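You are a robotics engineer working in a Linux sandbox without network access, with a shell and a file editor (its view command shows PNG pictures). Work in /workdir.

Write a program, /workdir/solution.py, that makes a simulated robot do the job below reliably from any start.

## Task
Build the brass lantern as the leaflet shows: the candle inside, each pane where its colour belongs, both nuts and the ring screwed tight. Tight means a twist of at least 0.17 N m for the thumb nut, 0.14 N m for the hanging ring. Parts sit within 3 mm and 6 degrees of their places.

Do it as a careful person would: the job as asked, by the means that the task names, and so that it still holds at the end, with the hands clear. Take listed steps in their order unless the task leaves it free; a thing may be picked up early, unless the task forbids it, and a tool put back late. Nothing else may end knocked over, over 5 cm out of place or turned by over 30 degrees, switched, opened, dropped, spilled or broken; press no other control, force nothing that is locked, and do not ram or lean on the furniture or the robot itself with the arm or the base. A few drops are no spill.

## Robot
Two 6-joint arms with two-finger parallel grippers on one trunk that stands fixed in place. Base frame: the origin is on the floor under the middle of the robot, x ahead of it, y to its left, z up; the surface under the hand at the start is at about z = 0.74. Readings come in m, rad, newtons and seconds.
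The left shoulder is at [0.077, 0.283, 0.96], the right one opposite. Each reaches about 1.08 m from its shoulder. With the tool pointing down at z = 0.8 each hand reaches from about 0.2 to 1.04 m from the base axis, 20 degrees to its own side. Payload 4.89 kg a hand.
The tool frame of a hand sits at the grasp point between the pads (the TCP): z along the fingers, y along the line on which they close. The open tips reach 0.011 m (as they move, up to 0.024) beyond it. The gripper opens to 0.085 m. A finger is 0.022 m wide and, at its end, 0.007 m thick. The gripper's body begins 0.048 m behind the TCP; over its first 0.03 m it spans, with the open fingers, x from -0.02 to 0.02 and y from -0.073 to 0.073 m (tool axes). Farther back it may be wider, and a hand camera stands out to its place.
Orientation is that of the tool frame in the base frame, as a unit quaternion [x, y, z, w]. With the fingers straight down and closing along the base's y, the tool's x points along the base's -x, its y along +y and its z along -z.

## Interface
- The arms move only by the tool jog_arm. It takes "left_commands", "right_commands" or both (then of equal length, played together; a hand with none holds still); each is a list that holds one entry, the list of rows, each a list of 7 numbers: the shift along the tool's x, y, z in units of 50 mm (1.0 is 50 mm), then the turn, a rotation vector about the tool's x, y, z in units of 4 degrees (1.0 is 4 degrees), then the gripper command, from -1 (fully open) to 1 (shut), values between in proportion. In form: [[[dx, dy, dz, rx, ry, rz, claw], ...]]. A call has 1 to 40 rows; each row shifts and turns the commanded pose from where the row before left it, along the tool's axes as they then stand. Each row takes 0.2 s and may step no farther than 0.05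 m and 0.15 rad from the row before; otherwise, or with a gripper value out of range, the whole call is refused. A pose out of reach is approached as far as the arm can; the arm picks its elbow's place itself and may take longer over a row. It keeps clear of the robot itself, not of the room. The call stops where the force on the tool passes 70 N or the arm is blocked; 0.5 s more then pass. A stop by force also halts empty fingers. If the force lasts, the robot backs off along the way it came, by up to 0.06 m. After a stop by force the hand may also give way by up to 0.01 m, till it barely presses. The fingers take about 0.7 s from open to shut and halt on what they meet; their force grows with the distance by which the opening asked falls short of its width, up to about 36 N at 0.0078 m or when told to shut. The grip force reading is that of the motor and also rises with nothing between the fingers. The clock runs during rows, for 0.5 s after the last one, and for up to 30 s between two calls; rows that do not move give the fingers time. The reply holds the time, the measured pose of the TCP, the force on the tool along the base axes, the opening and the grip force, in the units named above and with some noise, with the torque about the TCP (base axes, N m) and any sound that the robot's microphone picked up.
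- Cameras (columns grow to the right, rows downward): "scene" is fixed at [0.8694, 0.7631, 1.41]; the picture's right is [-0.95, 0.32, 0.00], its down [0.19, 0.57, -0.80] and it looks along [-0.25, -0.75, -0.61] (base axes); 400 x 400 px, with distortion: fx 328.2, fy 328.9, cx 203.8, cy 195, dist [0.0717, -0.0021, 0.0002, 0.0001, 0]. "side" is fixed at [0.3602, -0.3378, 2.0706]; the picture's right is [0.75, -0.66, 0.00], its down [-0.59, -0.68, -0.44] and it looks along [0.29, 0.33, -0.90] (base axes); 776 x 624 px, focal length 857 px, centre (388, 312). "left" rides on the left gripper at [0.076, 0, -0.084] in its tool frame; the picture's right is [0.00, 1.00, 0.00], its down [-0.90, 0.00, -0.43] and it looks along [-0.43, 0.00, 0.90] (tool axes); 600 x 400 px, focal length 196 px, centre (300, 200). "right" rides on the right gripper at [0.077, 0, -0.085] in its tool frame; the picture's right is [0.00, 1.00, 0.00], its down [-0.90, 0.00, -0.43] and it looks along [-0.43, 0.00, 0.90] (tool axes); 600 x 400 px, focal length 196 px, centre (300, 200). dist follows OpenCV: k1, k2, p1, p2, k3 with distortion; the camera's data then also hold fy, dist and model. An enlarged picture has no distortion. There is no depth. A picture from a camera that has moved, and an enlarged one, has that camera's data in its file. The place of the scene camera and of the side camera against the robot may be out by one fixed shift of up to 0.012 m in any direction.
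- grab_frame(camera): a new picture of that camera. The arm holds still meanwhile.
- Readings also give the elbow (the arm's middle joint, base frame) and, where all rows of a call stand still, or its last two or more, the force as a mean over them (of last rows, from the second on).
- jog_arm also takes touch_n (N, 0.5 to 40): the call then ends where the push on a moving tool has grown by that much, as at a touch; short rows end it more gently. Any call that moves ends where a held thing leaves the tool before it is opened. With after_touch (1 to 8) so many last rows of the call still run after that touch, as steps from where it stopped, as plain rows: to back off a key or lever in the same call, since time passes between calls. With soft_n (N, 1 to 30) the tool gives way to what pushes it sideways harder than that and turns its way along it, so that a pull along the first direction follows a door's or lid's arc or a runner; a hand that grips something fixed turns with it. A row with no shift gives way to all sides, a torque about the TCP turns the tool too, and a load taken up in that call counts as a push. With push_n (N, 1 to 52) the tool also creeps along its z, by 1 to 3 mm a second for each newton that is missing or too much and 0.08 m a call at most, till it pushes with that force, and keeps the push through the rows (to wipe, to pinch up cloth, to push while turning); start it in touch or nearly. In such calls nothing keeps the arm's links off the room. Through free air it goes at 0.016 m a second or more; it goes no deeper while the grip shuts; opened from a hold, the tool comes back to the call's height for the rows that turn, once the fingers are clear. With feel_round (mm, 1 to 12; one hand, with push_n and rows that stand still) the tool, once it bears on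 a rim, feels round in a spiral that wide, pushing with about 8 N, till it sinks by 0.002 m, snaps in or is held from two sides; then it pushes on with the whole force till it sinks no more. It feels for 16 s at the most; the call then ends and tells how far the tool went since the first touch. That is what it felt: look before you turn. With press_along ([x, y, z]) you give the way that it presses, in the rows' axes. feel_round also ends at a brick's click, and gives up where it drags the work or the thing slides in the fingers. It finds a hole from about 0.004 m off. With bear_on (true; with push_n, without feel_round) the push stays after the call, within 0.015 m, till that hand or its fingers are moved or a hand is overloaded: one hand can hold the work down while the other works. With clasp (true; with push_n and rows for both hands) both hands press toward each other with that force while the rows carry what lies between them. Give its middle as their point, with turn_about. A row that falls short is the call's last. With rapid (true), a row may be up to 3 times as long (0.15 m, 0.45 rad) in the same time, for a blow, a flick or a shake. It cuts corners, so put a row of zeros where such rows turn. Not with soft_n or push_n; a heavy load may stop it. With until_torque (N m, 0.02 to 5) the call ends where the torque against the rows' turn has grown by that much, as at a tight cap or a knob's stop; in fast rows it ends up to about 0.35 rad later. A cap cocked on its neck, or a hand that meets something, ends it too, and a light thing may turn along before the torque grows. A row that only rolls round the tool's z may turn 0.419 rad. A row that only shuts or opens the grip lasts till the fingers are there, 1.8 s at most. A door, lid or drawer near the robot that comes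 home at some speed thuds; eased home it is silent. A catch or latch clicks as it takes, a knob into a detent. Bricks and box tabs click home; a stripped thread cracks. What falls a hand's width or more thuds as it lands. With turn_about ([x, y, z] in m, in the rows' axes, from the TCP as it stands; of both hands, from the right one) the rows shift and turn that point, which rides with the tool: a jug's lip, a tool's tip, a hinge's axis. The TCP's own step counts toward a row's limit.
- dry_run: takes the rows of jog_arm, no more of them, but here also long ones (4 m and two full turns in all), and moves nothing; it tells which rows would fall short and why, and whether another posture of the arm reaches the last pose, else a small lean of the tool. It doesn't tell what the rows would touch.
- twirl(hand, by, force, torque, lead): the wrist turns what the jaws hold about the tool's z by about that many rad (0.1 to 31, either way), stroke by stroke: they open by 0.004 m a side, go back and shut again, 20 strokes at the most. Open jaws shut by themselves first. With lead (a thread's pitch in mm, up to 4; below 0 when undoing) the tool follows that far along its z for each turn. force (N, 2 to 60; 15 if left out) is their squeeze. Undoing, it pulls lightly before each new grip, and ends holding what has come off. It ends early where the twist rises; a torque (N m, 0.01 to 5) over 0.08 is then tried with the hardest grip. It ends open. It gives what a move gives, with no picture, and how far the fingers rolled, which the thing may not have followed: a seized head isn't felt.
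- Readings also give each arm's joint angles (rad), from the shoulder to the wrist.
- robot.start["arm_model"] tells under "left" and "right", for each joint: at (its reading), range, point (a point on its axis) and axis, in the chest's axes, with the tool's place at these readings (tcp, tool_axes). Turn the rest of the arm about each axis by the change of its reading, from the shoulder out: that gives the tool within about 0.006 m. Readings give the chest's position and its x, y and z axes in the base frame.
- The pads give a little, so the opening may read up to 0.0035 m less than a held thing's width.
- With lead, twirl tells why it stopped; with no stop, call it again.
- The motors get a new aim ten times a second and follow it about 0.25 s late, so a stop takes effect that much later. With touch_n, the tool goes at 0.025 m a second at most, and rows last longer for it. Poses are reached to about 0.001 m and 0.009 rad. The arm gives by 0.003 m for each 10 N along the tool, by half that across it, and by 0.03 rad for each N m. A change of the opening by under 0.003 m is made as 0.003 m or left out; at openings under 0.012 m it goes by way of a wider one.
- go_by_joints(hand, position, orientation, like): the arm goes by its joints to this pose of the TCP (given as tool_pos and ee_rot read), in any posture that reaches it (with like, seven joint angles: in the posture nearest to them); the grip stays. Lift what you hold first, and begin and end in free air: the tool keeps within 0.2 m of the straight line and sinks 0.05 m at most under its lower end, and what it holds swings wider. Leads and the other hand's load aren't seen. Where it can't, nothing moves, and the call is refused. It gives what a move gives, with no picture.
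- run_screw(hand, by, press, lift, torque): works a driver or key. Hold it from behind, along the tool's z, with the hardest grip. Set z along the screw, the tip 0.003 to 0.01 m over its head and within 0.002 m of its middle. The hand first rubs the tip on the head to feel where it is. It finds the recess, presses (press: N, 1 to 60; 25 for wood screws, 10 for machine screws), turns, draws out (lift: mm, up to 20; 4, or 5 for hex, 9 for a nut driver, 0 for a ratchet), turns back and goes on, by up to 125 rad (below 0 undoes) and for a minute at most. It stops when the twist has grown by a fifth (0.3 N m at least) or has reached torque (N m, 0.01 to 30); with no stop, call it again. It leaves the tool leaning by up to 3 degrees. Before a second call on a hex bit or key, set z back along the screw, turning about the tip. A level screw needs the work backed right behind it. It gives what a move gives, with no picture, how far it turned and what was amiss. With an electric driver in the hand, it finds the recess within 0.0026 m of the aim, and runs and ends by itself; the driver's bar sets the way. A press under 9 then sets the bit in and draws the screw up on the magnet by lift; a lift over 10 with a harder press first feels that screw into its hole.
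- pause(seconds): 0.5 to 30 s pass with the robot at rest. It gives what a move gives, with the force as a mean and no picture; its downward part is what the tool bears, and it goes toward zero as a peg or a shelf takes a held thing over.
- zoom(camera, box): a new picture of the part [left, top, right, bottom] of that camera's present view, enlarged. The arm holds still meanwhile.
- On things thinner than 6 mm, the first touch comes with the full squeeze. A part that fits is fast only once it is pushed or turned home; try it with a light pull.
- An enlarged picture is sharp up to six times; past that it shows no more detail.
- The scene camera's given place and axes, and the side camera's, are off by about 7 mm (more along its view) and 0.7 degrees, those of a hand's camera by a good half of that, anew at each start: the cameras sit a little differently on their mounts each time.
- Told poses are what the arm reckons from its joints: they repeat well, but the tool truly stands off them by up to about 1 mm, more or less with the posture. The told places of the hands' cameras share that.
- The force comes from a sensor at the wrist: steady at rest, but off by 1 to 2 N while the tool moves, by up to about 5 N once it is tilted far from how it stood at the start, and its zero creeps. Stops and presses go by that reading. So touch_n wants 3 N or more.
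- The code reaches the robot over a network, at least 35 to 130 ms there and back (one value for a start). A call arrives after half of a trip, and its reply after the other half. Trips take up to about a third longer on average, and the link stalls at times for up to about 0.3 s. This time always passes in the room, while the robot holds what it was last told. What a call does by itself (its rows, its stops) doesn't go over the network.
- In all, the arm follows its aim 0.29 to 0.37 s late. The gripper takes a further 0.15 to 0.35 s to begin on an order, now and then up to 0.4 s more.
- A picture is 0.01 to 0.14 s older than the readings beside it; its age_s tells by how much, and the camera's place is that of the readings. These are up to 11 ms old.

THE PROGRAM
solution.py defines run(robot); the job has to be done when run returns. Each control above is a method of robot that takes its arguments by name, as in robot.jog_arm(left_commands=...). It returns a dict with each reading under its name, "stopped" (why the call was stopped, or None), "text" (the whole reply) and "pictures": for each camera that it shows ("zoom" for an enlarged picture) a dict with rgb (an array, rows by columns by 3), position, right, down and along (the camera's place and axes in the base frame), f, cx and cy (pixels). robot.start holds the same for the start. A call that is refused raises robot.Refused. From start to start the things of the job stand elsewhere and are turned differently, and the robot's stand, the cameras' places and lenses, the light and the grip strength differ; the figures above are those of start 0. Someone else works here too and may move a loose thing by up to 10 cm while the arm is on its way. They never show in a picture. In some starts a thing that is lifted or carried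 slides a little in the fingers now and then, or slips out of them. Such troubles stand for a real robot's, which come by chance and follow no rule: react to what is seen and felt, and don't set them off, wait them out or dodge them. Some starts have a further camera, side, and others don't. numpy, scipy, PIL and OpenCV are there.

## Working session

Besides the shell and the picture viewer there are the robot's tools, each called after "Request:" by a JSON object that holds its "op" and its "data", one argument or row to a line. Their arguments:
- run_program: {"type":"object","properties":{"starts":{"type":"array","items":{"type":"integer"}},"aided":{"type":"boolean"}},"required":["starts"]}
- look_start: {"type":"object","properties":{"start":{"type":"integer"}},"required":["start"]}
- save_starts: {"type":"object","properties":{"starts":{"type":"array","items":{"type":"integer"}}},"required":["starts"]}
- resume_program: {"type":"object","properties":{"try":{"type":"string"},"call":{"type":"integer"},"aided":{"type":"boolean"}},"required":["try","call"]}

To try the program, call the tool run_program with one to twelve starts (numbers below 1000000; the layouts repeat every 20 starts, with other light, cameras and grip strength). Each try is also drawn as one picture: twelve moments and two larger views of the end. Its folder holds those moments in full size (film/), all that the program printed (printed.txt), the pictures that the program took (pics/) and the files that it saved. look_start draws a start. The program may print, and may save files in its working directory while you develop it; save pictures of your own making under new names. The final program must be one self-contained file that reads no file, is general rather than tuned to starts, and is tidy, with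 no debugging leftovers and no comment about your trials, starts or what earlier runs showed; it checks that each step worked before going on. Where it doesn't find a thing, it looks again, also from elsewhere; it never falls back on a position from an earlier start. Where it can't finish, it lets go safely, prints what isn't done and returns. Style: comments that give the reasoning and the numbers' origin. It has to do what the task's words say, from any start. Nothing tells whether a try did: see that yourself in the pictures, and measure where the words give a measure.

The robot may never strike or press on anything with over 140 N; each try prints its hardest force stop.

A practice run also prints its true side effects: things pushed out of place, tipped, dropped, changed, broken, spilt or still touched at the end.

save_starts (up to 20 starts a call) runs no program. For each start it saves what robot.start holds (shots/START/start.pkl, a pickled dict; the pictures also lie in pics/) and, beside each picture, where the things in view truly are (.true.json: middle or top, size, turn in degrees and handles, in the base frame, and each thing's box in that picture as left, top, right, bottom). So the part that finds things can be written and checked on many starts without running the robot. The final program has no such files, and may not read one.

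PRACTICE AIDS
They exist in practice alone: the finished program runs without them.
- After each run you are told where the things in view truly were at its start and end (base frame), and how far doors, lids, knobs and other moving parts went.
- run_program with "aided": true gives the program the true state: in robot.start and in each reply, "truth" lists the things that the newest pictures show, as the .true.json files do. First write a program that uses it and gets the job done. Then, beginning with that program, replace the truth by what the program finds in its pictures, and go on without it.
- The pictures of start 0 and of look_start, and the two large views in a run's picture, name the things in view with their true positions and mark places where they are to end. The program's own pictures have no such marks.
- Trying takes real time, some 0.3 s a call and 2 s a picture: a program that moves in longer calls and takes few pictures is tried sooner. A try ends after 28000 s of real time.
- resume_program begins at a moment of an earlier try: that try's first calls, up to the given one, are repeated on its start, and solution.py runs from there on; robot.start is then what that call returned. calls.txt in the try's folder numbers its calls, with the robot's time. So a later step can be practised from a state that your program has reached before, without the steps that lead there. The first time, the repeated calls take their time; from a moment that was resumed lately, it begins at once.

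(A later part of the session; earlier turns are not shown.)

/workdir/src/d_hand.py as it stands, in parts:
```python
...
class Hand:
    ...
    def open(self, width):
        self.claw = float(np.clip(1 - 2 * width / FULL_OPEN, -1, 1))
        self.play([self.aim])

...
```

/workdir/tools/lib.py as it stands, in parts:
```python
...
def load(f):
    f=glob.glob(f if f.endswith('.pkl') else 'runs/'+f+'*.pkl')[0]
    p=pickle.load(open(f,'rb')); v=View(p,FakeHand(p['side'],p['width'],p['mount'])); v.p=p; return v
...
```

```bash
cd /workdir; cat src/e_survey.py src/z_dev.py; cat /tmp/t.py
```

```text
# ---------------------------------------------------------------- a plan of the table

CELL = 3 * MM
PLAN = np.stack(np.meshgrid(np.arange(0.3, 1.14, CELL), np.arange(-0.72, 0.84, CELL), indexing="ij"), -1)


# Hues are log(red / green) and log(blue / green), less those of the table.
def bare(red, blue):
    return np.hypot(red / 0.17, blue / 0.09) < 1


def covered(red, blue):
    return ~bare(red, blue)


# Brass and wood lie at red 0.25 to 0.7 and blue under -0.4.
GLASS = {"red": lambda red, blue: (red > 0.75) & (blue < 0.1),
         "green": lambda red, blue: (red < 0.1) & (blue < -0.15),
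         "blue": lambda red, blue: blue > 0.3}


def distance_to(mask):
    return cv2.distanceTransform((~mask).astype("u1"), cv2.DIST_L2, 5) * CELL


class Survey:
    """Wide pictures from several places. Where none of them shows bare table, something stands."""

    def __init__(self, views):
        self.views = views
        self.layers = []
        rows, columns = np.mgrid[2:400:4, 2:600:4]
        for view in views:
            log = np.log(view.image + 12)
            rays = np.c_[(np.c_[columns.ravel(), rows.ravel()] - view.centre) / view.f, np.ones(rows.size)]
            fingers = view.hidden(apply(view.camera, 0.25 * rays)).reshape(rows.shape).astype("u1")
            shown = 1 - cv2.resize(cv2.dilate(fingers, np.ones((7, 7))), (600, 400))
            self.layers.append(np.dstack([log[..., 0] - log[..., 1], log[..., 2] - log[..., 1], shown]).astype("f4"))
        # Each camera has its own colour cast. Most of what lies straight ahead of the robot is table.
        ahead = self.level(0)[:, (abs(PLAN[..., 0] - 0.72) < 0.17) & (abs(PLAN[..., 1]) < 0.5)]
        for view, layer in zip(views, self.layers):
            cells = ahead[[v.hand is view.hand for v in views]]
            layer[..., :2] -= np.median(cells[cells[..., 2] > 0.99][:, :2], axis=0)
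        self.bare = self.share(0, bare) > 0.3
        self.bulky = self.thicker_than(0.2)

    def level(self, height):
        """For each picture and each cell of the plan, this high over the table: the two hues, and
        whether the picture shows the place."""
        (x, y), out = PLAN[0, 0], []
        to_base = np.array([[0, CELL, x], [CELL, 0, y], [0, 0, TABLE + height], [0, 0, 1]])
        for view, layer in zip(self.views, self.layers):
            lens = np.array([[view.f, 0, view.centre[0]], [0, view.f, view.centre[1]], [0, 0, 1]])
            out.append(cv2.warpPerspective(layer, lens @ inv(view.camera)[:3] @ to_base, PLAN.shape[1::-1],
                                           flags=cv2.INTER_LINEAR | cv2.WARP_INVERSE_MAP))
        return np.array(out)

    def share(self, height, test):
        """The share of the pictures in which each cell's hues pass the test."""
        red, blue, shown = np.moveaxis(self.level(height), -1, 0)
        return (test(red, blue) & (shown > 0.99)).sum(0) / np.maximum((shown > 0.99).sum(0), 1)

    def thicker_than(self, width):
        """The cells that belong to covered patches at least this wide: leaflet, tins, floor."""
        return distance_to(distance_to(self.share(0.01, covered) < 0.7) > width / 2) < width / 2 + 3 * CELL

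    def hide(self, thing):
        """Blanks a thing that is accounted for, so that what lies behind it is judged by other pictures."""
        for view, layer in zip(self.views, self.layers):
            mask = np.zeros(layer.shape[:2], "u1")
            for solid in thing.kind.shape.solids:
                uv = np.clip(view.project(apply(thing.pose, solid.corners)), -1e4, 1e4)
                cv2.fillConvexPoly(mask, cv2.convexHull(np.rint(uv).astype("i4")), 1)
            layer[cv2.dilate(mask, np.ones((5, 5))) > 0, 2] = 0

    def guesses(self, kind, rest, heights):
        """For each cell: how well the kind's cross-sections, with clear table round them, fit there
        (0 to 1), and at which yaw."""
        reach = np.linalg.norm(apply(rest, kind.shape.corners)[:, :2], axis=1).max()
        n = int(reach / CELL) + 6
        near = np.stack(np.meshgrid(*[np.arange(-n, n + 1) * CELL] * 2, indexing="ij"), -1)
        yaws = np.arange(0, kind.period if rest is UPRIGHT else 2 * np.pi, max(0.09, 2 * CELL / reach))
        turns = [cv2.getRotationMatrix2D((n, n), np.degrees(a), 1) for a in yaws]
        scores = 0
        for height in np.array(heights) * MM:
            filled = np.clip(2 * self.share(height, covered) - 1, 0, 1).astype("f4")
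            inside = kind.shape.holds(apply(inv(rest), np.dstack([near, np.full(near.shape[:2], height)])))
            rim = abs(distance_to(inside) - 3 * CELL) < 1.5 * CELL
            kernel = inside / inside.sum() - rim / rim.sum()
            scores = scores + np.array([cv2.filter2D(filled, -1, cv2.warpAffine(kernel, M, kernel.shape)) for M in turns])
        return scores.max(0) / len(heights) * ~self.bulky, yaws[scores.argmax(0)]

    def find(self, wanted, known):
        """Looks for the wanted kinds (a list, with repeats) and adds what it finds to the known things.
        Cross-sections tell where to look; the edges there tell what it is and how it rests."""
        wanted = list(wanted)
        options = [(kind, rest, *self.guesses(kind, rest, heights)) for kind in set(wanted) for rest, heights in kind.rests]
        spots = np.max([scores for _, _, scores, _ in options], axis=0) if wanted else None
        for _ in range(len(wanted) + 4):
            if not wanted or spots.max() < 0.3:
                break
            away = np.linalg.norm(PLAN - PLAN[np.unravel_index(spots.argmax(), spots.shape)], axis=2)
            results = []
            for kind, rest, scores, yaws in options:
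                cell = np.unravel_index((scores * (away < 0.015)).argmax(), away.shape)
                if kind in wanted and scores[cell] > 0.5 * spots.max():
                    guess = flat(*PLAN[cell], TABLE, yaws[cell]) @ rest
                    results.append((*settle(self.views, kind, guess, outlines(known)), kind))
            quality, T, kind = max(results, key=lambda r: r[0], default=(0, None, None))
            TRACE('spot', round(spots.max(), 2), PLAN[np.unravel_index(spots.argmax(), spots.shape)], [(k.name, round(T[2, 2]), round(float(q), 2)) for q, T, k in results])
            spots[away < min(kind.shape.radius for kind in wanted) + 0.01] = 0
            if quality > 0.45:
                known.append(Thing(kind, T, self.colour(T, outlines(known)) if kind is pane else None))
                wanted.remove(kind)
                self.hide(known[-1])
                spots[np.linalg.norm(PLAN - known[-1].middle[:2], axis=2) < kind.shape.radius] = 0

    def find_panes(self, known):
        """Adds the panes that stand in the racks, whose three slots are 75 mm apart."""
        for T in [t.pose @ flat(x, 0, RACK_FLOOR) for t in known if t.kind is rack for x in (-0.075, 0, 0.075)]:
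            others = outlines(known)
            leaning = fit(self.views, PANE, T, (1, 1, 0, 3, 1, 0), T, others, (3, 2, 2))
            TRACE('pane', round(float(likeness(self.views, PANE, leaning, others)), 2), self.colour(T, others), self.votes)
            if likeness(self.views, PANE, leaning, others) > 0.45:
                known.append(Thing(pane, T, self.colour(T, others)))
                self.hide(known[-1])

    def colour(self, T, others):
        """The colour of the glass of a pane at T."""
        points = apply(T, [(x, 0, z) for x in (-0.01, 0, 0.01) for z in np.arange(0.03, 0.1, 0.01)])
        hues = []
        for view, layer in zip(self.views, self.layers):
            uv = view.project(points)
            column, row = np.rint(uv[view.shows(uv) & ~view.hidden(points, others)]).astype(int).T
            hues += list(layer[row, column])
        red, blue, _ = np.reshape(hues, (-1, 3)).T
        votes = {name: test(red, blue).sum() for name, test in GLASS.items()}
        self.votes = [round(float(v / max(len(red), 1)), 2) for k, v in votes.items()]  #DEV
        return max(votes, key=votes.get)


def settle(views, kind, T, others):
    """The pose near T, on the table, that the pictures bear out best, and how well they do."""
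    views = [v for v in views if v.shows(v.project(apply(T, kind.shape.middle)))]
    step = np.degrees(4 * MM / kind.shape.radius)
    T = match(views, kind.shape, spun(T, kind.shape, step * np.arange(-2, 3)), 0.008, others=others)
    T = fit(views, kind.shape, T, (4, 4, 0, 0, 0, 4), others=others, reaches=(4, 3, 2, 2))
    return likeness(views, kind.shape, T, others), T


def calibrate(hand, views, T):
    """Sets the hand's camera mount by pictures of the frame from three sides, and gives the frame's pose.
    The told mount is some 4 mm and 0.4 degrees out, which is more than the grooves allow."""
    marks, seen = FRAME.corners[::7], []
    for view in views:
        own = match([view], FRAME, spun(T, FRAME, (-4, 0, 4)), 0.02)
        own = fit([view], FRAME, own, (10, 10, 10, 1, 1, 5), reaches=(10, 7, 4, 3, 2, 2))
        seen.append(view.project(apply(own, marks)))

    def misses(x):
        """x: the change of the mount and of the frame's place, in mm and mrad."""
        hand.mount = told_mount(hand.side) @ pose(x[:3] * MM, x[3:6] * MM)
        points = apply(T @ flat(x[6] * MM, x[7] * MM, 0, x[8] * MM), marks)
        return np.r_[np.ravel([v.project(points) - uv for v, uv in zip(views, seen)]), 0.3 * x[:6]]

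    x = least_squares(misses, np.zeros(9)).x
    return misses(x).std(), T @ flat(x[6] * MM, x[7] * MM, 0, x[8] * MM)


# ======================================================================== development hooks
import pickle, time, json
_log=open('log.txt','w',buffering=1)
def log(*a): print(*a,file=_log)
np.set_printoptions(precision=2, suppress=True, linewidth=220)
def show(T): return f'{T[:3,3]*1000} {np.degrees(rotvec(T))}'
_count=[0]
def dump(view, tag, items=()):
    _count[0]+=1; name=f'{_count[0]:03d}_{tag}'
    im=cv2.convertScaleAbs(view.image[...,::-1],alpha=1.25); im=cv2.resize(im,None,fx=1.5,fy=1.5,interpolation=cv2.INTER_CUBIC)
    for shape,T,others in items:
        l,n,o=view.edges(shape,T,others,8)
        for u,oo in zip(view.project(apply(T,l)),o): cv2.circle(im,tuple(np.round(((u+.5)*1.5-.5)*16).astype(int)),14,(255,0,255) if oo else (255,255,0),-1,cv2.LINE_AA,4)
    cv2.imwrite(name+'.jpg',im,[cv2.IMWRITE_JPEG_QUALITY,90])
    pickle.dump(dict(view.picture,width=view.width,side=view.hand.side,mount=view.hand.mount,poses=[T for _,T,_ in items],truth=view.truth),open(name+'.pkl','wb'))
    return name
_vinit=View.__init__
def _vi(self,picture,hand):
    _vinit(self,picture,hand); self.picture=picture; self.width=hand.width; self.truth=getattr(hand.robot,'truth',None)
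View.__init__=_vi
class Spy:
    def __init__(s,robot): s.r=robot; s.start=robot.start; s.Refused=robot.Refused; s.truth=robot.start.get('truth'); s.n=0
    def __getattr__(s,name):
        def call(**kw):
            r=getattr(s.r,name)(**kw); s.n+=1
            if r.get('truth') is not None: s.truth=r['truth']
            if name not in('zoom','grab_frame'):
                side='left' if 'left_commands' in kw or kw.get('hand')=='left' else 'right'
                opt={k:v for k,v in kw.items() if not k.endswith('_commands')}
                rows=len(kw[side+'_commands'][0]) if side+'_commands' in kw else ''
                if side+'_tool_pos' in r:
                    log(f"    [{s.n}] {name} {side[0]} {rows} {opt or ''} t={r.get('time')} p={np.array(r[side+'_tool_pos'])*1000} F={np.array(r[side+'_contact_force'])} T={np.array(r[side+'_torque'])} w={r[side+'_gripper_width']*1000:.1f} ff={r[side+'_finger_force']} q7={r[side+'_joint angles'][-1]}"+(f" STOP {r['stopped']}" if r['stopped'] else ''))
                for l in r['text'].split('\n'):
                    if l and not l.startswith(('time:','left_','right_','chest','left joints allow','right joints allow','truth')) and l!=r['stopped']: log('       >>',l[:400])
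            return r
        return call
def truth_things(truth):
    out=[]
    for t in truth:
        n=t['name']; x,y,z=t['centre']; a=np.radians(t['yaw'])
        if n=='hanging ring': out.append(('ring',RING,flat(x,y,.748,a)@pose(rotvec=[np.radians(105.6),0,0])@pose([0,0,-.024])))
        elif n=='pane rack': out.append(('rack',RACK,flat(x,y,TABLE,a)))
        elif n.endswith('pane'): out.append((n,PANE,flat(x,y,TABLE+RACK_FLOOR,a)))
        elif n in('lantern frame','lantern roof','pillar candle','thumb nut'): out.append((n.split()[1],dict(frame=FRAME,roof=ROOF,candle=CANDLE,nut=NUT)[n.split()[1]],flat(x,y,TABLE,a)))
    return out
exec(open('/workdir/tools/lib.py').read())
import sys
V=sys.argv[1]=='v'
def TRACE(*a):
    if V: print('     ',*a)
def err(t,W):
    kind,T=t.kind,t.pose
    c=[(norm((apply(T,kind.shape.middle)-apply(U,sh.middle))[:2]),U,n) for n,sh,U in W if n.split()[-1]==kind.name]; d,U,n=min(c,key=lambda c:c[0])
    if kind is pane: return f'{d*1000:.0f}'+('' if n.split()[0]==t.colour else 'WRONGCOLOUR')
    return f'{kind.name} {d*1000:.1f}/{np.degrees(wrap(yaw_of(T)-yaw_of(U),kind.period if t.upright else 2*np.pi)):.0f}' if abs(U[2,2]-T[2,2])<.1 else 'WRONGREST'
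for s in map(int,sys.argv[2:]):
    hands,S,C,tr=load_all(s); W=truth_things(tr); t=[time.time()]; sv=Survey(S); known=[]
    sv.find([frame],known); t.append(time.time())
    for h in hands.values(): r,known[0].pose=calibrate(h,[v for v in C if v.hand is h],known[0].pose)
    t.append(time.time()); sv=Survey(S); sv.hide(known[0])
    sv.find([roof],known); sv.find([rack,rack],known); sv.find_panes(known); t.append(time.time())
    sv.bulky=sv.thicker_than(.066); sv.find([candle,nut,nut,ring],known); t.append(time.time())
    print(s,len(known),' '.join(err(k,W) for k in known),np.diff(t).round(1),flush=True)
```

```bash
cd /workdir; cat src/y1.py src/y2.py src/y3.py; cat tools/lib.py; ls runs; ls runs/011* | head
```

```text
from scipy.optimize import least_squares
def spun(T,shape,degs):
    c=apply(T,shape.middle); return [pose(c)@flat(0,0,0,np.radians(a))@pose(-c)@T for a in degs]
def calibrate(hand,F):
    views,seen=[],[]
    for yaw in np.radians([-80,0,80]):
        hand.travel(hand.drawn_in(hanging((*F[:2,3],0.98),yaw))) if not views else hand.go(hand.drawn_in(hanging((*F[:2,3],0.98),yaw)))
        v=hand.look(apply(F,FRAME.corners)); T=match([v],FRAME,spun(F,FRAME,(-4,0,4)),0.02)
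        T=fit([v],FRAME,T,(10,10,10,1,1,5),reaches=(10,7,4,3,2,2)); print('cal',dump(v,'cal',[(FRAME,T,())]),show(T),likeness([v],FRAME,T))
        views.append(v); seen.append(v.project(apply(T,FRAME.corners[::7])))
    told=hand.mount
    def res(x):
        hand.mount=told@pose(x[:3]*MM,x[3:6]*MM); G=flat(*(F[:2,3]+x[6:8]*MM),TABLE,yaw_of(F)+x[8]*MM)
        return np.r_[np.concatenate([(v.project(apply(G,FRAME.corners[::7]))-uv).ravel() for v,uv in zip(views,seen)]),x[:6]*0.3]
    s=least_squares(res,np.zeros(9)); x=s.x; print('mount',x,'rms',res(x).std())
    return flat(*(F[:2,3]+x[6:8]*MM),TABLE,yaw_of(F)+x[8]*MM)
def locate(hand,tag,shape,T,slack=(5,5,0,0,0,5),others=(),span=.008,degs=(-6,0,6)):
    v=hand.look(apply(T,shape.corners)); M=match([v],shape,spun(T,shape,degs),span,others=others); M=fit([v],shape,M,slack,others=others)
    print('locate',dump(v,tag,[(shape,M,others)]),'moved',show(inv(T)@M),'q',round(likeness([v],shape,M,others),2)); return M
def watch(hand,point,normal=None):
    opts=[]
    for b in np.radians(np.arange(60,136,5)):
        T=hanging((0,0,0),-hand.sign*(np.pi-b),np.radians(-40)); sight=T[:3,:3]@[-np.sin(.26),0,np.cos(.26)]
        T=shifted(T,point-0.36*sight-(T@hand.mount)[:3,3])
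        if hand.reaches(T): opts.append((0.2*abs(b-1.8)-(abs(sight@normal) if normal is not None else 0),b,T))
    _,b,T=min(opts,key=lambda o:o[0]); print('watch',np.degrees(b),show(T))
    if hand.width<0.08: hand.open(FULL_OPEN)
    hand.travel(T)
def pick(hand,tag,shape,T,G,width,slack=(5,5,0,0,0,5),others=(),up=0.05):
  for attempt in range(3):
    hand.open(width+0.024)
    hand.travel(shifted(T@G,up*UP))
    T=locate(hand,tag,shape,T,slack,others)
    hand.go(shifted(T@G,0.03*UP),rest=0); print('touch',hand.move(T@G,step=0.005,touch_n=4))
    v=hand.look(apply(T,shape.corners)); dump(v,tag+'_open',[(shape,T,others)])
    hand.shut(); hand.held=inv(v.tool)@T; hand.held[1,3]=0
    if hand.move(shifted(hand.aim,0.03*UP),step=0.01,rest=0) or hand.move(hand.way_up(hand.aim)[-1]): print('SLIP'); continue
    return
def line_up(hand,other,tag,shape,F,local,height,tol,others=lambda F:[],normal=None):
    watch(other,apply(shifted(F@local,height*UP),np.zeros(3)),normal)
    for k in range(4):
        goal=shifted(F@local,height*UP)@inv(hand.held)
        if k==0: hand.travel(goal)
        else: hand.go(shifted(goal,0.012*UP),goal,step=0.012)
        T=hand.aim@hand.held
        near=apply(F@local,[0,0,height])+np.array([[1,1,0],[1,-1,0],[-1,1,0],[-1,-1,0],[0,0,-1]])*.04
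        v=hand.look(np.vstack([apply(T,shape.corners),near])); w=other.look(np.vstack([apply(T,shape.corners),apply(F,FRAME.corners)]))
        T=v.tool@hand.held
        oth=others(F)+[(shape,T)]; grip=[(v.gripper,v.tool)]
        F2=fit([v],FRAME,F,(2,2,0,0,0,1),others=oth); print('frame',show(inv(F)@F2),'q',round(likeness([v],FRAME,F2,oth),2)); F=F2
        Fw=fit([w],FRAME,F,(1,1,1,.1,.1,.2),others=oth+grip,reaches=(10,7,4,3,2,2)); print('watch',show(inv(F)@Fw),'q',round(likeness([w],FRAME,Fw,oth+grip),2)); w.tool=F@inv(Fw)@w.tool
        hid=others(F)+[(FRAME,F)]+grip
        M=fit([v,w],shape,T,(3,1,3,1,3,1),pivot=v.tool,others=hid,reaches=(12,7,4,3,2,2))
        print('inhand',tag,'delta',show(inv(v.tool)@M@inv(hand.held)),'q',round(likeness([v],shape,M,hid),2),round(likeness([w],shape,M,hid),2)); hand.held=inv(v.tool)@M
        dump(v,tag+'_hover',[(shape,M,hid),(FRAME,F,oth)]); dump(w,tag+'_watch',[(shape,M,hid),(FRAME,F,oth+grip)])
        e=inv(shifted(F@local,height*UP))@M; print('ERROR',show(e))
        if norm(e[:2,3])<tol and norm(rotvec(e)[:2])<0.006: break
    return F
def nearest(hand,opts): return min(opts,key=lambda o:abs(hand.posture(o[0])[2]))[1]
def run(robot):
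    robot=Spy(robot); L,R=Hand(robot,'left'),Hand(robot,'right')
    W=truth_things(robot.start['truth']); get=lambda n:[T for m,s,T in W if m==n]
    F=get('frame')[0]
    L.park(); F=calibrate(R,F); R.park(); F=calibrate(L,F)
    # candle
    C=get('candle')[0]; C=flat(*C[:3,3]); G=hanging((0,0,0.0696-0.02+fingertip(.034)))
    pick(L,'candle',CANDLE,C,G,.034,(5,5,0,0,0,0))
    local=nearest(L,[(F@flat(0,0,DECK,a)@G,flat(0,0,DECK,a)) for a in np.radians(np.arange(0,360,60))])
    F=line_up(L,R,'candle',CANDLE,F,local,0.02,0.0006)
    print('touch',L.lower(0.026),show(inv(F@local)@L.pose@L.held)); L.open(.044); L.go(L.way_up(L.aim)[-1])
    inside=[(CANDLE,flat(0,0,DECK))]
    for colour,a0 in(('red',30),('green',90),('blue',150)):
        slots=sorted([flat(0,0,0,np.radians(a))@flat(SLOT_OUT,0,DECK,np.pi/2) for a in(a0,a0+180)],key=lambda S:-(F@S)[1,3])
        for P,hand,slot in zip(sorted(get(colour+' pane'),key=lambda T:-T[1,3]),(L,R),slots):
            (R if hand is L else L).park()
            G=nearest(hand,[(P@g,g) for g in[hanging((0,0,0.108-0.024+0.0238),a) for a in(0,np.pi)]])
            rack=[(RACK,flat(*P[:2,3],TABLE,yaw_of(P)))]
            pick(hand,colour,PANE,P,G,.004,(3,3,.3,1,1,3),rack)
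            local=nearest(hand,[(F@slot@flat(0,0,0,a)@G,slot@flat(0,0,0,a)) for a in(0,np.pi)])
            F=line_up(hand,R if hand is L else L,colour,PANE,F,local,0.114,0.00025,lambda F:[(s,F@T) for s,T in inside],(F@local)[:3,1])
            t=hand.lower(0.014); print('touch',t,show(inv(F@local)@hand.pose@hand.held))
            if t:
                v=hand.look(apply(hand.aim@hand.held,PANE.corners)); dump(v,'stuck'); return
            t=hand.lower(0.094,step=0.005,touch=8); print('touch',t,show(inv(F@local)@hand.pose@hand.held))
            t=hand.lower(0.012,touch=6); print('touch',t,show(inv(F@local)@hand.pose@hand.held))
            hand.open(.018); hand.go(hand.way_up(hand.aim)[-1]); inside.append((PANE,local))
    L.park()
    O=get('roof')[0]; G=nearest(R,[(O@g,g) for g in[hanging((0,0,0.058+fingertip(.024)),a) for a in(np.pi/2,-np.pi/2)]])
    pick(R,'roof',ROOF,O,G,.024)
    local=nearest(R,[(F@flat(0,0,EAVES,a)@G,flat(0,0,EAVES,a)) for a in(0,np.pi)])
    F=line_up(R,L,'roof',ROOF,F,local,0.019,0.0004,lambda F:[(s,F@T) for s,T in inside])
    print('touch',R.lower(0.025),show(inv(F@local)@R.pose@R.held)); R.open(.05); R.go(R.way_up(R.aim)[-1]); inside.append((ROOF,local))
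    R.park()
    N=max(get('nut'),key=lambda T:T[1,3]); G=nearest(L,[(N@g,g) for g in[hanging((0,0,0.012+fingertip(.024)),a) for a in np.radians(np.arange(0,360,36))]])
    pick(L,'nut',NUT,N,G,.024)
    local=nearest(L,[(F@flat(STUD_OUT,0,EAVES+EAR,a)@G,flat(STUD_OUT,0,EAVES+EAR,a)) for a in np.radians(np.arange(0,360,36))])
    F=line_up(L,R,'nut',NUT,F,local,0.016,0.0003,lambda F:[(s,F@T) for s,T in inside])
    print('touch',L.lower(0.02),show(inv(F@local)@L.pose@L.held))
    v=L.look(apply(L.aim@L.held,NUT.corners)); dump(v,'nut_on'); dump(R.look(apply(L.aim@L.held,NUT.corners)),'nut_on_w')
    pickle.dump(dict(F=F,mounts=(L.mount,R.mount),held=L.held),open('state.pkl','wb'))
    L.note(robot.twirl(hand='left',by=12.0,lead=1.0,torque=0.22)); print(show(inv(F@local)@L.pose@L.held)); L.aim=L.pose
    v=L.look(apply(L.aim@L.held,NUT.corners)); dump(v,'nut_tw'); dump(R.look(apply(L.aim@L.held,NUT.corners)),'nut_tw_w')
from scipy.optimize import least_squares
def spun(T,shape,degs):
    c=apply(T,shape.middle); return [pose(c)@flat(0,0,0,np.radians(a))@pose(-c)@T for a in degs]
def calibrate(hand,F):
    views,seen=[],[]
    for yaw in np.radians([-80,0,80]):
        hand.travel(hand.drawn_in(hanging((*F[:2,3],0.98),yaw))) if not views else hand.go(hand.drawn_in(hanging((*F[:2,3],0.98),yaw)))
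        v=hand.look(apply(F,FRAME.corners)); T=match([v],FRAME,spun(F,FRAME,(-4,0,4)),0.02)
        T=fit([v],FRAME,T,(10,10,10,1,1,5),reaches=(10,7,4,3,2,2)); print('cal',dump(v,'cal',[(FRAME,T,())]),show(T),likeness([v],FRAME,T))
        views.append(v); seen.append(v.project(apply(T,FRAME.corners[::7])))
    told=hand.mount
    def res(x):
        hand.mount=told@pose(x[:3]*MM,x[3:6]*MM); G=flat(*(F[:2,3]+x[6:8]*MM),TABLE,yaw_of(F)+x[8]*MM)
        return np.r_[np.concatenate([(v.project(apply(G,FRAME.corners[::7]))-uv).ravel() for v,uv in zip(views,seen)]),x[:6]*0.3]
    s=least_squares(res,np.zeros(9)); x=s.x; print('mount',x,'rms',res(x).std())
    return flat(*(F[:2,3]+x[6:8]*MM),TABLE,yaw_of(F)+x[8]*MM)
def locate(hand,tag,shape,T,slack=(5,5,0,0,0,5),others=(),span=.008,degs=(-6,0,6)):
    v=hand.look(apply(T,shape.corners)); M=match([v],shape,spun(T,shape,degs),span,others=others); M=fit([v],shape,M,slack,others=others)
    print('locate',dump(v,tag,[(shape,M,others)]),'moved',show(inv(T)@M),'q',round(likeness([v],shape,M,others),2)); return M
def watch(hand,point,normal=None):
    opts=[]
    for b in np.radians(np.arange(60,136,5)):
        T=hanging((0,0,0),-hand.sign*(np.pi-b),np.radians(-40)); sight=T[:3,:3]@[-np.sin(.26),0,np.cos(.26)]
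        T=shifted(T,point-0.36*sight-(T@hand.mount)[:3,3])
        if hand.reaches(T): opts.append((0.2*abs(b-1.8)-(abs(sight@normal) if normal is not None else 0),b,T))
    _,b,T=min(opts,key=lambda o:o[0]); print('watch',np.degrees(b),show(T))
    if hand.width<0.08: hand.open(FULL_OPEN)
    hand.travel(T)
def pick(hand,tag,shape,T,G,width,slack=(5,5,0,0,0,5),others=(),up=0.05):
  for attempt in range(3):
    hand.open(width+0.024)
    hand.travel(shifted(T@G,up*UP))
    T=locate(hand,tag,shape,T,slack,others)
    hand.go(shifted(T@G,0.03*UP),rest=0); print('touch',hand.move(T@G,step=0.005,touch_n=4))
    v=hand.look(apply(T,shape.corners)); dump(v,tag+'_open',[(shape,T,others)])
    hand.shut(); hand.held=inv(v.tool)@T; hand.held[1,3]=0
    if hand.move(shifted(hand.aim,0.03*UP),step=0.01,rest=0) or hand.move(hand.way_up(hand.aim)[-1]): print('SLIP'); continue
    return
def line_up(hand,other,tag,shape,F,local,height,tol,others=lambda F:[],normal=None):
    watch(other,apply(shifted(F@local,height*UP),np.zeros(3)),normal)
    for k in range(4):
        goal=shifted(F@local,height*UP)@inv(hand.held)
        if k==0: hand.travel(goal)
        else: hand.go(shifted(goal,0.012*UP),goal,step=0.012)
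        T=hand.aim@hand.held
        near=apply(F@local,[0,0,height])+np.array([[1,1,0],[1,-1,0],[-1,1,0],[-1,-1,0],[0,0,-1]])*.04
        v=hand.look(np.vstack([apply(T,shape.corners),near])); w=other.look(np.vstack([apply(T,shape.corners),apply(F,FRAME.corners)]))
        T=v.tool@hand.held
        oth=others(F)+[(shape,T)]; grip=[(v.gripper,v.tool)]
        F2=fit([v],FRAME,F,(2,2,0,0,0,1),others=oth); print('frame',show(inv(F)@F2),'q',round(likeness([v],FRAME,F2,oth),2)); F=F2
        Fw=fit([w],FRAME,F,(1,1,1,.1,.1,.2),others=oth+grip,reaches=(10,7,4,3,2,2)); print('watch',show(inv(F)@Fw),'q',round(likeness([w],FRAME,Fw,oth+grip),2)); w.tool=F@inv(Fw)@w.tool
        hid=others(F)+[(FRAME,F)]+grip
        M=fit([v,w],shape,T,(3,1,3,1,3,1),pivot=v.tool,others=hid,reaches=(12,7,4,3,2,2))
        print('inhand',tag,'delta',show(inv(v.tool)@M@inv(hand.held)),'q',round(likeness([v],shape,M,hid),2),round(likeness([w],shape,M,hid),2)); hand.held=inv(v.tool)@M
        dump(v,tag+'_hover',[(shape,M,hid),(FRAME,F,oth)]); dump(w,tag+'_watch',[(shape,M,hid),(FRAME,F,oth+grip)])
        e=inv(shifted(F@local,height*UP))@M; print('ERROR',show(e))
        if norm(e[:2,3])<tol and norm(rotvec(e)[:2])<0.006: break
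    return F
def nearest(hand,opts): return min(opts,key=lambda o:abs(hand.posture(o[0])[2]))[1]
F0=np.array([[0.020813776051108734, 0.999783369898946, -1.1726068827310821e-13, 0.6917408101814493], [-0.9997833698989461, 0.020813776051108724, 1.7856859458754285e-13, 0.047556417534555744], [1.8097054896011815e-13, 1.1351859934089913e-13, 1.0, 0.7400000000000115], [0.0, 0.0, 0.0, 1.0]])
MOUNTS=np.array([[[-8.196665800033496e-05, -0.9028360912453256, -0.42998486674106207, 0.07482002645327679], [0.9999944251317003, -0.0015093393930822024, 0.0029785231435532533, 0.0005041894391953331], [-0.003338111290410845, -0.42998222549247134, 0.9028311817685266, -0.08043398138294114], [0.0, 0.0, 0.0, 1.0]], [[0.0002703335949015923, -0.9027129325068682, -0.4302432897845101, 0.07713799353071579], [0.9999999525161899, 0.00018038181004862214, 0.00024986000223059784, -0.0008338179230735911], [-0.00014794379195719344, -0.43024333690047195, 0.9027129384058818, -0.08352771030351464], [0.0, 0.0, 0.0, 1.0]]])

def run(robot):
    robot=Spy(robot); L,R=Hand(robot,'left'),Hand(robot,'right'); L.mount,R.mount=MOUNTS; F=F0
    L.claw=1-2*L.width/.085
    for k in range(2):
        r=L.note(robot.twirl(hand='left',by=31.0,lead=1.0,torque=0.22)); L.aim=L.pose
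        print(r['text'])
        dump(R.look(apply(F@flat(STUD_OUT,0,EAVES),NUT.corners)),'nut_tw_w'); print([t for t in robot.truth if 'nut' in t['name'] or 'frame' in t['name']])
        if r['stopped'] or 'twist' in r['text']: break
    L.shut()
    for k in range(8):
        L.play([L.aim@flat(0,0,0,0.015)]*4)
    L.open(0.04); L.park(); R.park()
    T=flat(.738,-.096,.748,np.radians(114))@pose(rotvec=[np.radians(105.6),0,0])@pose([0,0,-.024])
    cands=[]
    for a in(np.pi/2,-np.pi/2):
        c=apply(T,[0,0,.002]); cands.append(hanging((c[0],c[1],TABLE+0.003+fingertip(.026)),yaw_of(T)+a))
    G=inv(T)@min(cands,key=lambda c:abs(R.posture(c)[2]))
    pick(R,'ring',RING,T,G,.026,(5,5,1,0,0,5))
    v=R.look(apply(R.aim@R.held,RING.corners)); M=fit([v],RING,v.tool@R.held,(2,.5,2,2,5,2),pivot=v.tool); dump(v,'ring_up',[(RING,M,())]); print(show(inv(v.tool)@M@inv(R.held))); R.held=inv(v.tool)@M
    # meeting: the ring's z points at the other hand, 37 degrees above level
    H=np.array([0.5,0,1.1]); opts=[]
    for a in(0,np.pi):
        Tr=pose(H,(-np.radians(53),0,0))@flat(0,0,-HOOP_MIDDLE,a); opts.append((Tr,Tr@inv(R.held)))
    Tr,A=min(opts,key=lambda o:o[1][2,2]); print('A',show(A),R.posture(A))
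    GB=hanging((0,0,0.024+fingertip(.005)))
    B=min([Tr@flat(0,0,0,a)@GB for a in(0,np.pi)],key=lambda b:abs(L.posture(b)[2])); GB=inv(Tr)@B; print('B',show(B),L.posture(B))
    R.travel(shifted(A,[0,-.1,0])); R.go(A); L.open(0.03); L.travel(B@pose([0,0,-.15])); L.go(B@pose([0,0,-.05]))
    for k in range(2):
        v=R.look(apply(Tr,RING.corners)); w=L.look(apply(Tr,RING.corners)); Tr=v.tool@R.held; oth=[(v.gripper,v.tool)]
        M=fit([w],RING,Tr,(2,2,2,2,2,2),others=oth,reaches=(14,10,7,4,3,2,2)); dump(w,'meet',[(RING,M,oth)]); dump(v,'meetA',[(RING,Tr,())]); print('meet',show(inv(Tr)@M),likeness([w],RING,M,oth))
        if k==0: L.go(M@GB,step=0.01)
    L.shut(); L.held=inv(w.tool)@M; L.held[1,3]=0; R.open(0.05); L.go(L.aim@pose([0,0,-.08]),step=.02); R.go(R.aim@pose([0,0,-.08])); R.park()
    spot=flat(.55,-.12,TABLE,0); spot=min([spot@flat(0,0,0,a) for a in(0,np.pi)],key=lambda s:abs(L.posture(s@inv(L.held))[2]))
    L.travel(shifted(spot@inv(L.held),0.008*UP))
    v=L.look(apply(L.aim@L.held,RING.corners)); M=fit([v],RING,v.tool@L.held,(2,.5,2,2,5,2),pivot=v.tool); dump(v,'ring_B',[(RING,M,())]); print(show(inv(spot)@M))
    print(L.lower(0.015)); L.open(0.03); L.go(shifted(L.aim,0.05*UP))
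    G=inv(spot)@hanging(apply(spot,[0,0,0.013+fingertip(.005)]))
    pick(L,'ring2',RING,spot,G,.005)
    roof=F@flat(0,0,EAVES); local=nearest(L,[(roof@flat(0,0,ROOF_KNOB,a)@G,flat(0,0,EAVES+ROOF_KNOB,a)) for a in(0,np.pi)])
    L.go(shifted(L.aim,0.04*UP))
    global CRUISE; CRUISE=1.07
    F=line_up(L,R,'ring',RING,F,local,0.013,0.0005,lambda F:[(ROOF,F@flat(0,0,EAVES))])
    print('touch',L.lower(0.02),show(inv(F@local)@L.pose@L.held))
    dump(R.look(apply(F@local,RING.corners)),'ring_on')
    L.open(0.046); L.go(L.aim@flat(0,0,0,0)); dump(R.look(apply(F@local,RING.corners)),'ring_on2'); print([t for t in robot.truth if 'ring' in t['name']])
    pickle.dump(dict(F=F,local=local,aim=L.aim),open('state.pkl','wb'))
def run(robot):
    robot=Spy(robot); L,R=Hand(robot,'left'),Hand(robot,'right')
    W=truth_things(robot.start['truth']); F=[T for m,s,T in W if m=='frame']
    R.park()
    for hand in (L,R):
        for x,y in((0.60,0.45),(0.82,0.45),(0.78,0.12),(0.60,0.12)):
            hand.travel(hand.drawn_in(hanging((x,y*hand.sign+0.05,CRUISE))))
            dump(hand.look(),'survey')
            F=F or [T for m,s,T in truth_things(robot.truth) if m=='frame']
        for yaw in np.radians([-80,0,80]):
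            hand.go(*([hand.drawn_in(hanging((*F[0][:2,3],CRUISE),yaw))] if yaw<-1 else []),hand.drawn_in(hanging((*F[0][:2,3],0.98),yaw)))
            dump(hand.look(apply(F[0],FRAME.corners)),'cal')
        hand.park()
import os,pickle,glob,json,time
os.environ['OMP_NUM_THREADS']='1'; os.environ['OPENBLAS_NUM_THREADS']='1'
for _f in sorted(glob.glob('/workdir/src/[a-h]_*.py')): exec(compile(open(_f).read(),_f,'exec'))
np.set_printoptions(precision=2,suppress=True,linewidth=200)
class FakeHand:
    def __init__(s,side,width=.085,mount=None): s.side=side; s.width=width; s.mount=told_mount(side) if mount is None else mount
def loadview(f,hand):
    p=pickle.load(open(f,'rb')); hand.width=p.get('width',.085); return View(p,hand)
def draw(view,items,scale=1.5,gain=1.2):
    im=cv2.resize(cv2.convertScaleAbs(view.image[...,::-1],alpha=gain),None,fx=scale,fy=scale,interpolation=cv2.INTER_CUBIC)
    for shape,T,others in items:
        l,n,o=view.edges(shape,T,others)
        for u,oo in zip(view.project(apply(T,l)),o): cv2.circle(im,tuple(np.round(((u+.5)*scale-.5)*16).astype(int)),14,(255,0,255) if oo else (255,255,0),-1,cv2.LINE_AA,4)
    return im
def sheet(ims,out,cols=2):
    ims=list(ims)
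    while len(ims)%cols: ims.append(ims[0]*0)
    cv2.imwrite(out,np.vstack([np.hstack(ims[i:i+cols]) for i in range(0,len(ims),cols)]))
def show(T): return f'{T[:3,3]*1000} {np.degrees(rotvec(T))}'
def load(f):
    f=glob.glob(f if f.endswith('.pkl') else 'runs/'+f+'*.pkl')[0]
    p=pickle.load(open(f,'rb')); v=View(p,FakeHand(p['side'],p['width'],p['mount'])); v.p=p; return v
def crop(v,point,half=40,scale=8,items=()):
    u=np.rint(v.project(np.array(point))).astype(int); im=draw(v,items,scale,1.3)
    im=cv2.copyMakeBorder(im,*[half*scale]*4,cv2.BORDER_CONSTANT)
    return im[u[1]*scale:(u[1]+2*half)*scale,u[0]*scale:(u[0]+2*half)*scale]
def rundir(s): return sorted(glob.glob(f'/workdir/runs/01[01]_start{s}'))[0]
def load_all(s):
    hands={k:FakeHand(k) for k in('left','right')}; out={'survey':[],'cal':[]}; truth={}
    for f in sorted(glob.glob(rundir(s)+'/*.pkl')):
        p=pickle.load(open(f,'rb')); v=View(p,hands[p['side']]); v.p=p; out[f.split('_')[-1][:-4]].append(v)
        for t in p['truth']: truth[(t['name'],tuple(t['centre']))]=t
    return hands,out['survey'],out['cal'],list(truth.values())
exec(open('/workdir/src/z_dev.py').read().split('def truth_things')[1].join(['def truth_things','']))
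def TRACE(*a): pass
002_start18
003_start18
004_start10
005_start18
005_start6
006_start8
007_start12
007_start13
007_start15
008_start1
008_start12
008_start13
008_start15
009_start12
010_start20
010_start21
010_start22
010_start23
010_start24
010_start25
010_start26
010_start27
010_start28
010_start29
010_start30
010_start31
011_start32
011_start33
011_start34
011_start35
011_start36
011_start37
011_start38
011_start39
runs/011_start32:
001_survey.jpg
001_survey.pkl
002_survey.jpg
002_survey.pkl
003_survey.jpg
003_survey.pkl
004_survey.jpg
004_survey.pkl
005_cal.jpg
```

View /workdir/start0/pics/000_side.png

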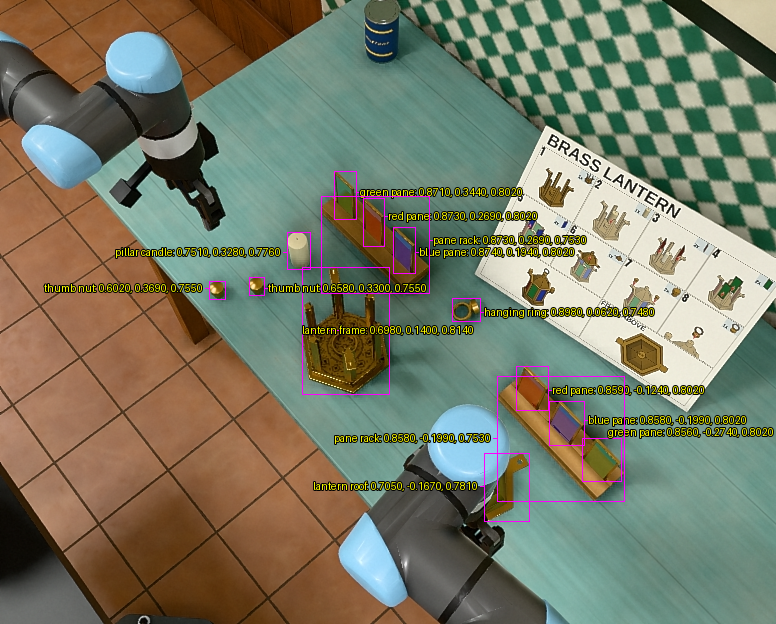

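```bash
cd /workdir; python3 - <<'E'
import json,glob
for s in range(20):
    f=glob.glob(f'shots/{s}/pics/*.true.json')
    seen={}
    for g in f:
        j=json.load(open(g))
        things=j if isinstance(j,list) else j.get('things',j)
        for t in things:
            seen[(t['name'],tuple(t.get('centre',t.get('top',()))))]=t
    print(s,'; '.join(f"{t['name'].split()[-1]} {t['centre'][0]:.2f},{t['centre'][1]:.2f}" for t in seen.values() if 'pane' not in t['name'].split()[-1]))
E
```

```text
0 frame 0.70,0.14; candle 0.75,0.33; roof 0.70,-0.17; nut 0.60,0.37; nut 0.66,0.33; ring 0.90,0.06; rack 0.86,-0.20; rack 0.87,0.27
1 frame 0.69,0.06; candle 0.54,0.21; roof 0.63,-0.20; nut 0.61,0.21; nut 0.66,0.41; ring 0.64,-0.10; rack 0.78,0.27; rack 0.81,-0.18
2 frame 0.54,0.10; candle 0.75,0.20; roof 0.63,-0.37; nut 0.76,0.14; nut 0.45,0.38; ring 0.63,-0.12; rack 0.65,0.36; rack 0.72,-0.10
3 frame 0.81,0.00; candle 0.61,0.07; roof 0.66,-0.30; nut 0.85,0.15; nut 0.62,0.15; ring 0.63,-0.05; rack 0.74,0.31
4 frame 0.82,0.02; candle 0.68,0.07; roof 0.68,-0.27; nut 0.65,0.14; nut 0.93,0.28; ring 0.69,0.00; rack 0.81,0.34; rack 0.85,-0.24
5 frame 0.72,-0.06; candle 0.54,-0.09; roof 0.61,-0.31; nut 0.86,0.23; nut 0.54,-0.04; ring 0.78,-0.46; rack 0.70,0.22; rack 0.76,-0.29
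6 frame 0.64,-0.01; candle 0.48,0.18; roof 0.56,-0.35; nut 0.60,0.42; nut 0.50,0.03; ring 0.52,-0.14; rack 0.72,-0.27; rack 0.66,0.23; leaflet 0.92,-0.07
7 frame 0.70,-0.00; candle 0.54,-0.10; roof 0.58,-0.34; nut 0.78,0.12; nut 0.66,0.24; ring 0.69,-0.14; rack 0.80,-0.28; rack 0.76,0.30
8 frame 0.75,0.01; candle 0.79,0.15; roof 0.74,-0.24; nut 0.68,0.22; nut 0.62,0.23; ring 0.89,0.01; rack 0.89,0.28
9 frame 0.63,0.16; candle 0.52,0.32; roof 0.61,-0.14; nut 0.82,0.25; nut 0.78,0.61; ring 0.83,0.15; rack 0.76,-0.15; rack 0.80,0.43
10 frame 0.80,0.06; candle 0.60,-0.02; roof 0.61,-0.33; nut 0.66,-0.08; nut 0.56,0.14; ring 0.73,-0.08; rack 0.74,0.28; rack 0.84,-0.20
11 frame 0.76,0.11; candle 0.59,0.08; roof 0.70,-0.17; nut 0.91,0.05; nut 0.60,0.23; ring 0.70,0.30; rack 0.87,-0.16
12 frame 0.69,0.05; candle 0.57,0.02; roof 0.56,-0.21; nut 0.68,0.33; nut 0.57,0.14; ring 0.74,-0.10; rack 0.71,-0.26; rack 0.78,0.33
13 frame 0.61,0.03; candle 0.54,0.22; roof 0.51,-0.39; nut 0.50,0.29; nut 0.81,0.27; ring 0.45,-0.00; rack 0.63,0.26; rack 0.71,-0.22
14 frame 0.51,0.12; candle 0.63,0.24; roof 0.69,-0.39; nut 0.56,0.24; nut 0.60,0.30; ring 0.55,-0.03; rack 0.74,-0.10; rack 0.74,0.32; leaflet 0.92,0.02
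15 frame 0.59,0.12; candle 0.77,0.07; roof 0.56,-0.28; nut 0.61,0.30; nut 0.59,0.25; ring 0.59,-0.04; rack 0.75,-0.15; rack 0.73,0.32
16 frame 0.78,0.05; candle 0.64,0.14; roof 0.67,-0.37; nut 0.71,-0.11; nut 0.62,0.20; ring 0.87,-0.12; rack 0.84,-0.28
17 frame 0.71,0.01; candle 0.88,0.17; roof 0.62,-0.40; nut 0.57,-0.02; nut 0.88,0.06; ring 0.90,-0.01; rack 0.74,0.27; rack 0.80,-0.28
18 frame 0.80,0.04; candle 0.72,0.28; roof 0.64,-0.22; nut 0.70,0.22; nut 0.58,0.43; ring 0.64,-0.02; rack 0.84,0.26; rack 0.83,-0.23
19 frame 0.55,0.07; candle 0.51,0.23; roof 0.47,-0.20; nut 0.53,0.43; nut 0.46,0.19; ring 0.46,-0.09; rack 0.65,-0.23; rack 0.67,0.32
```

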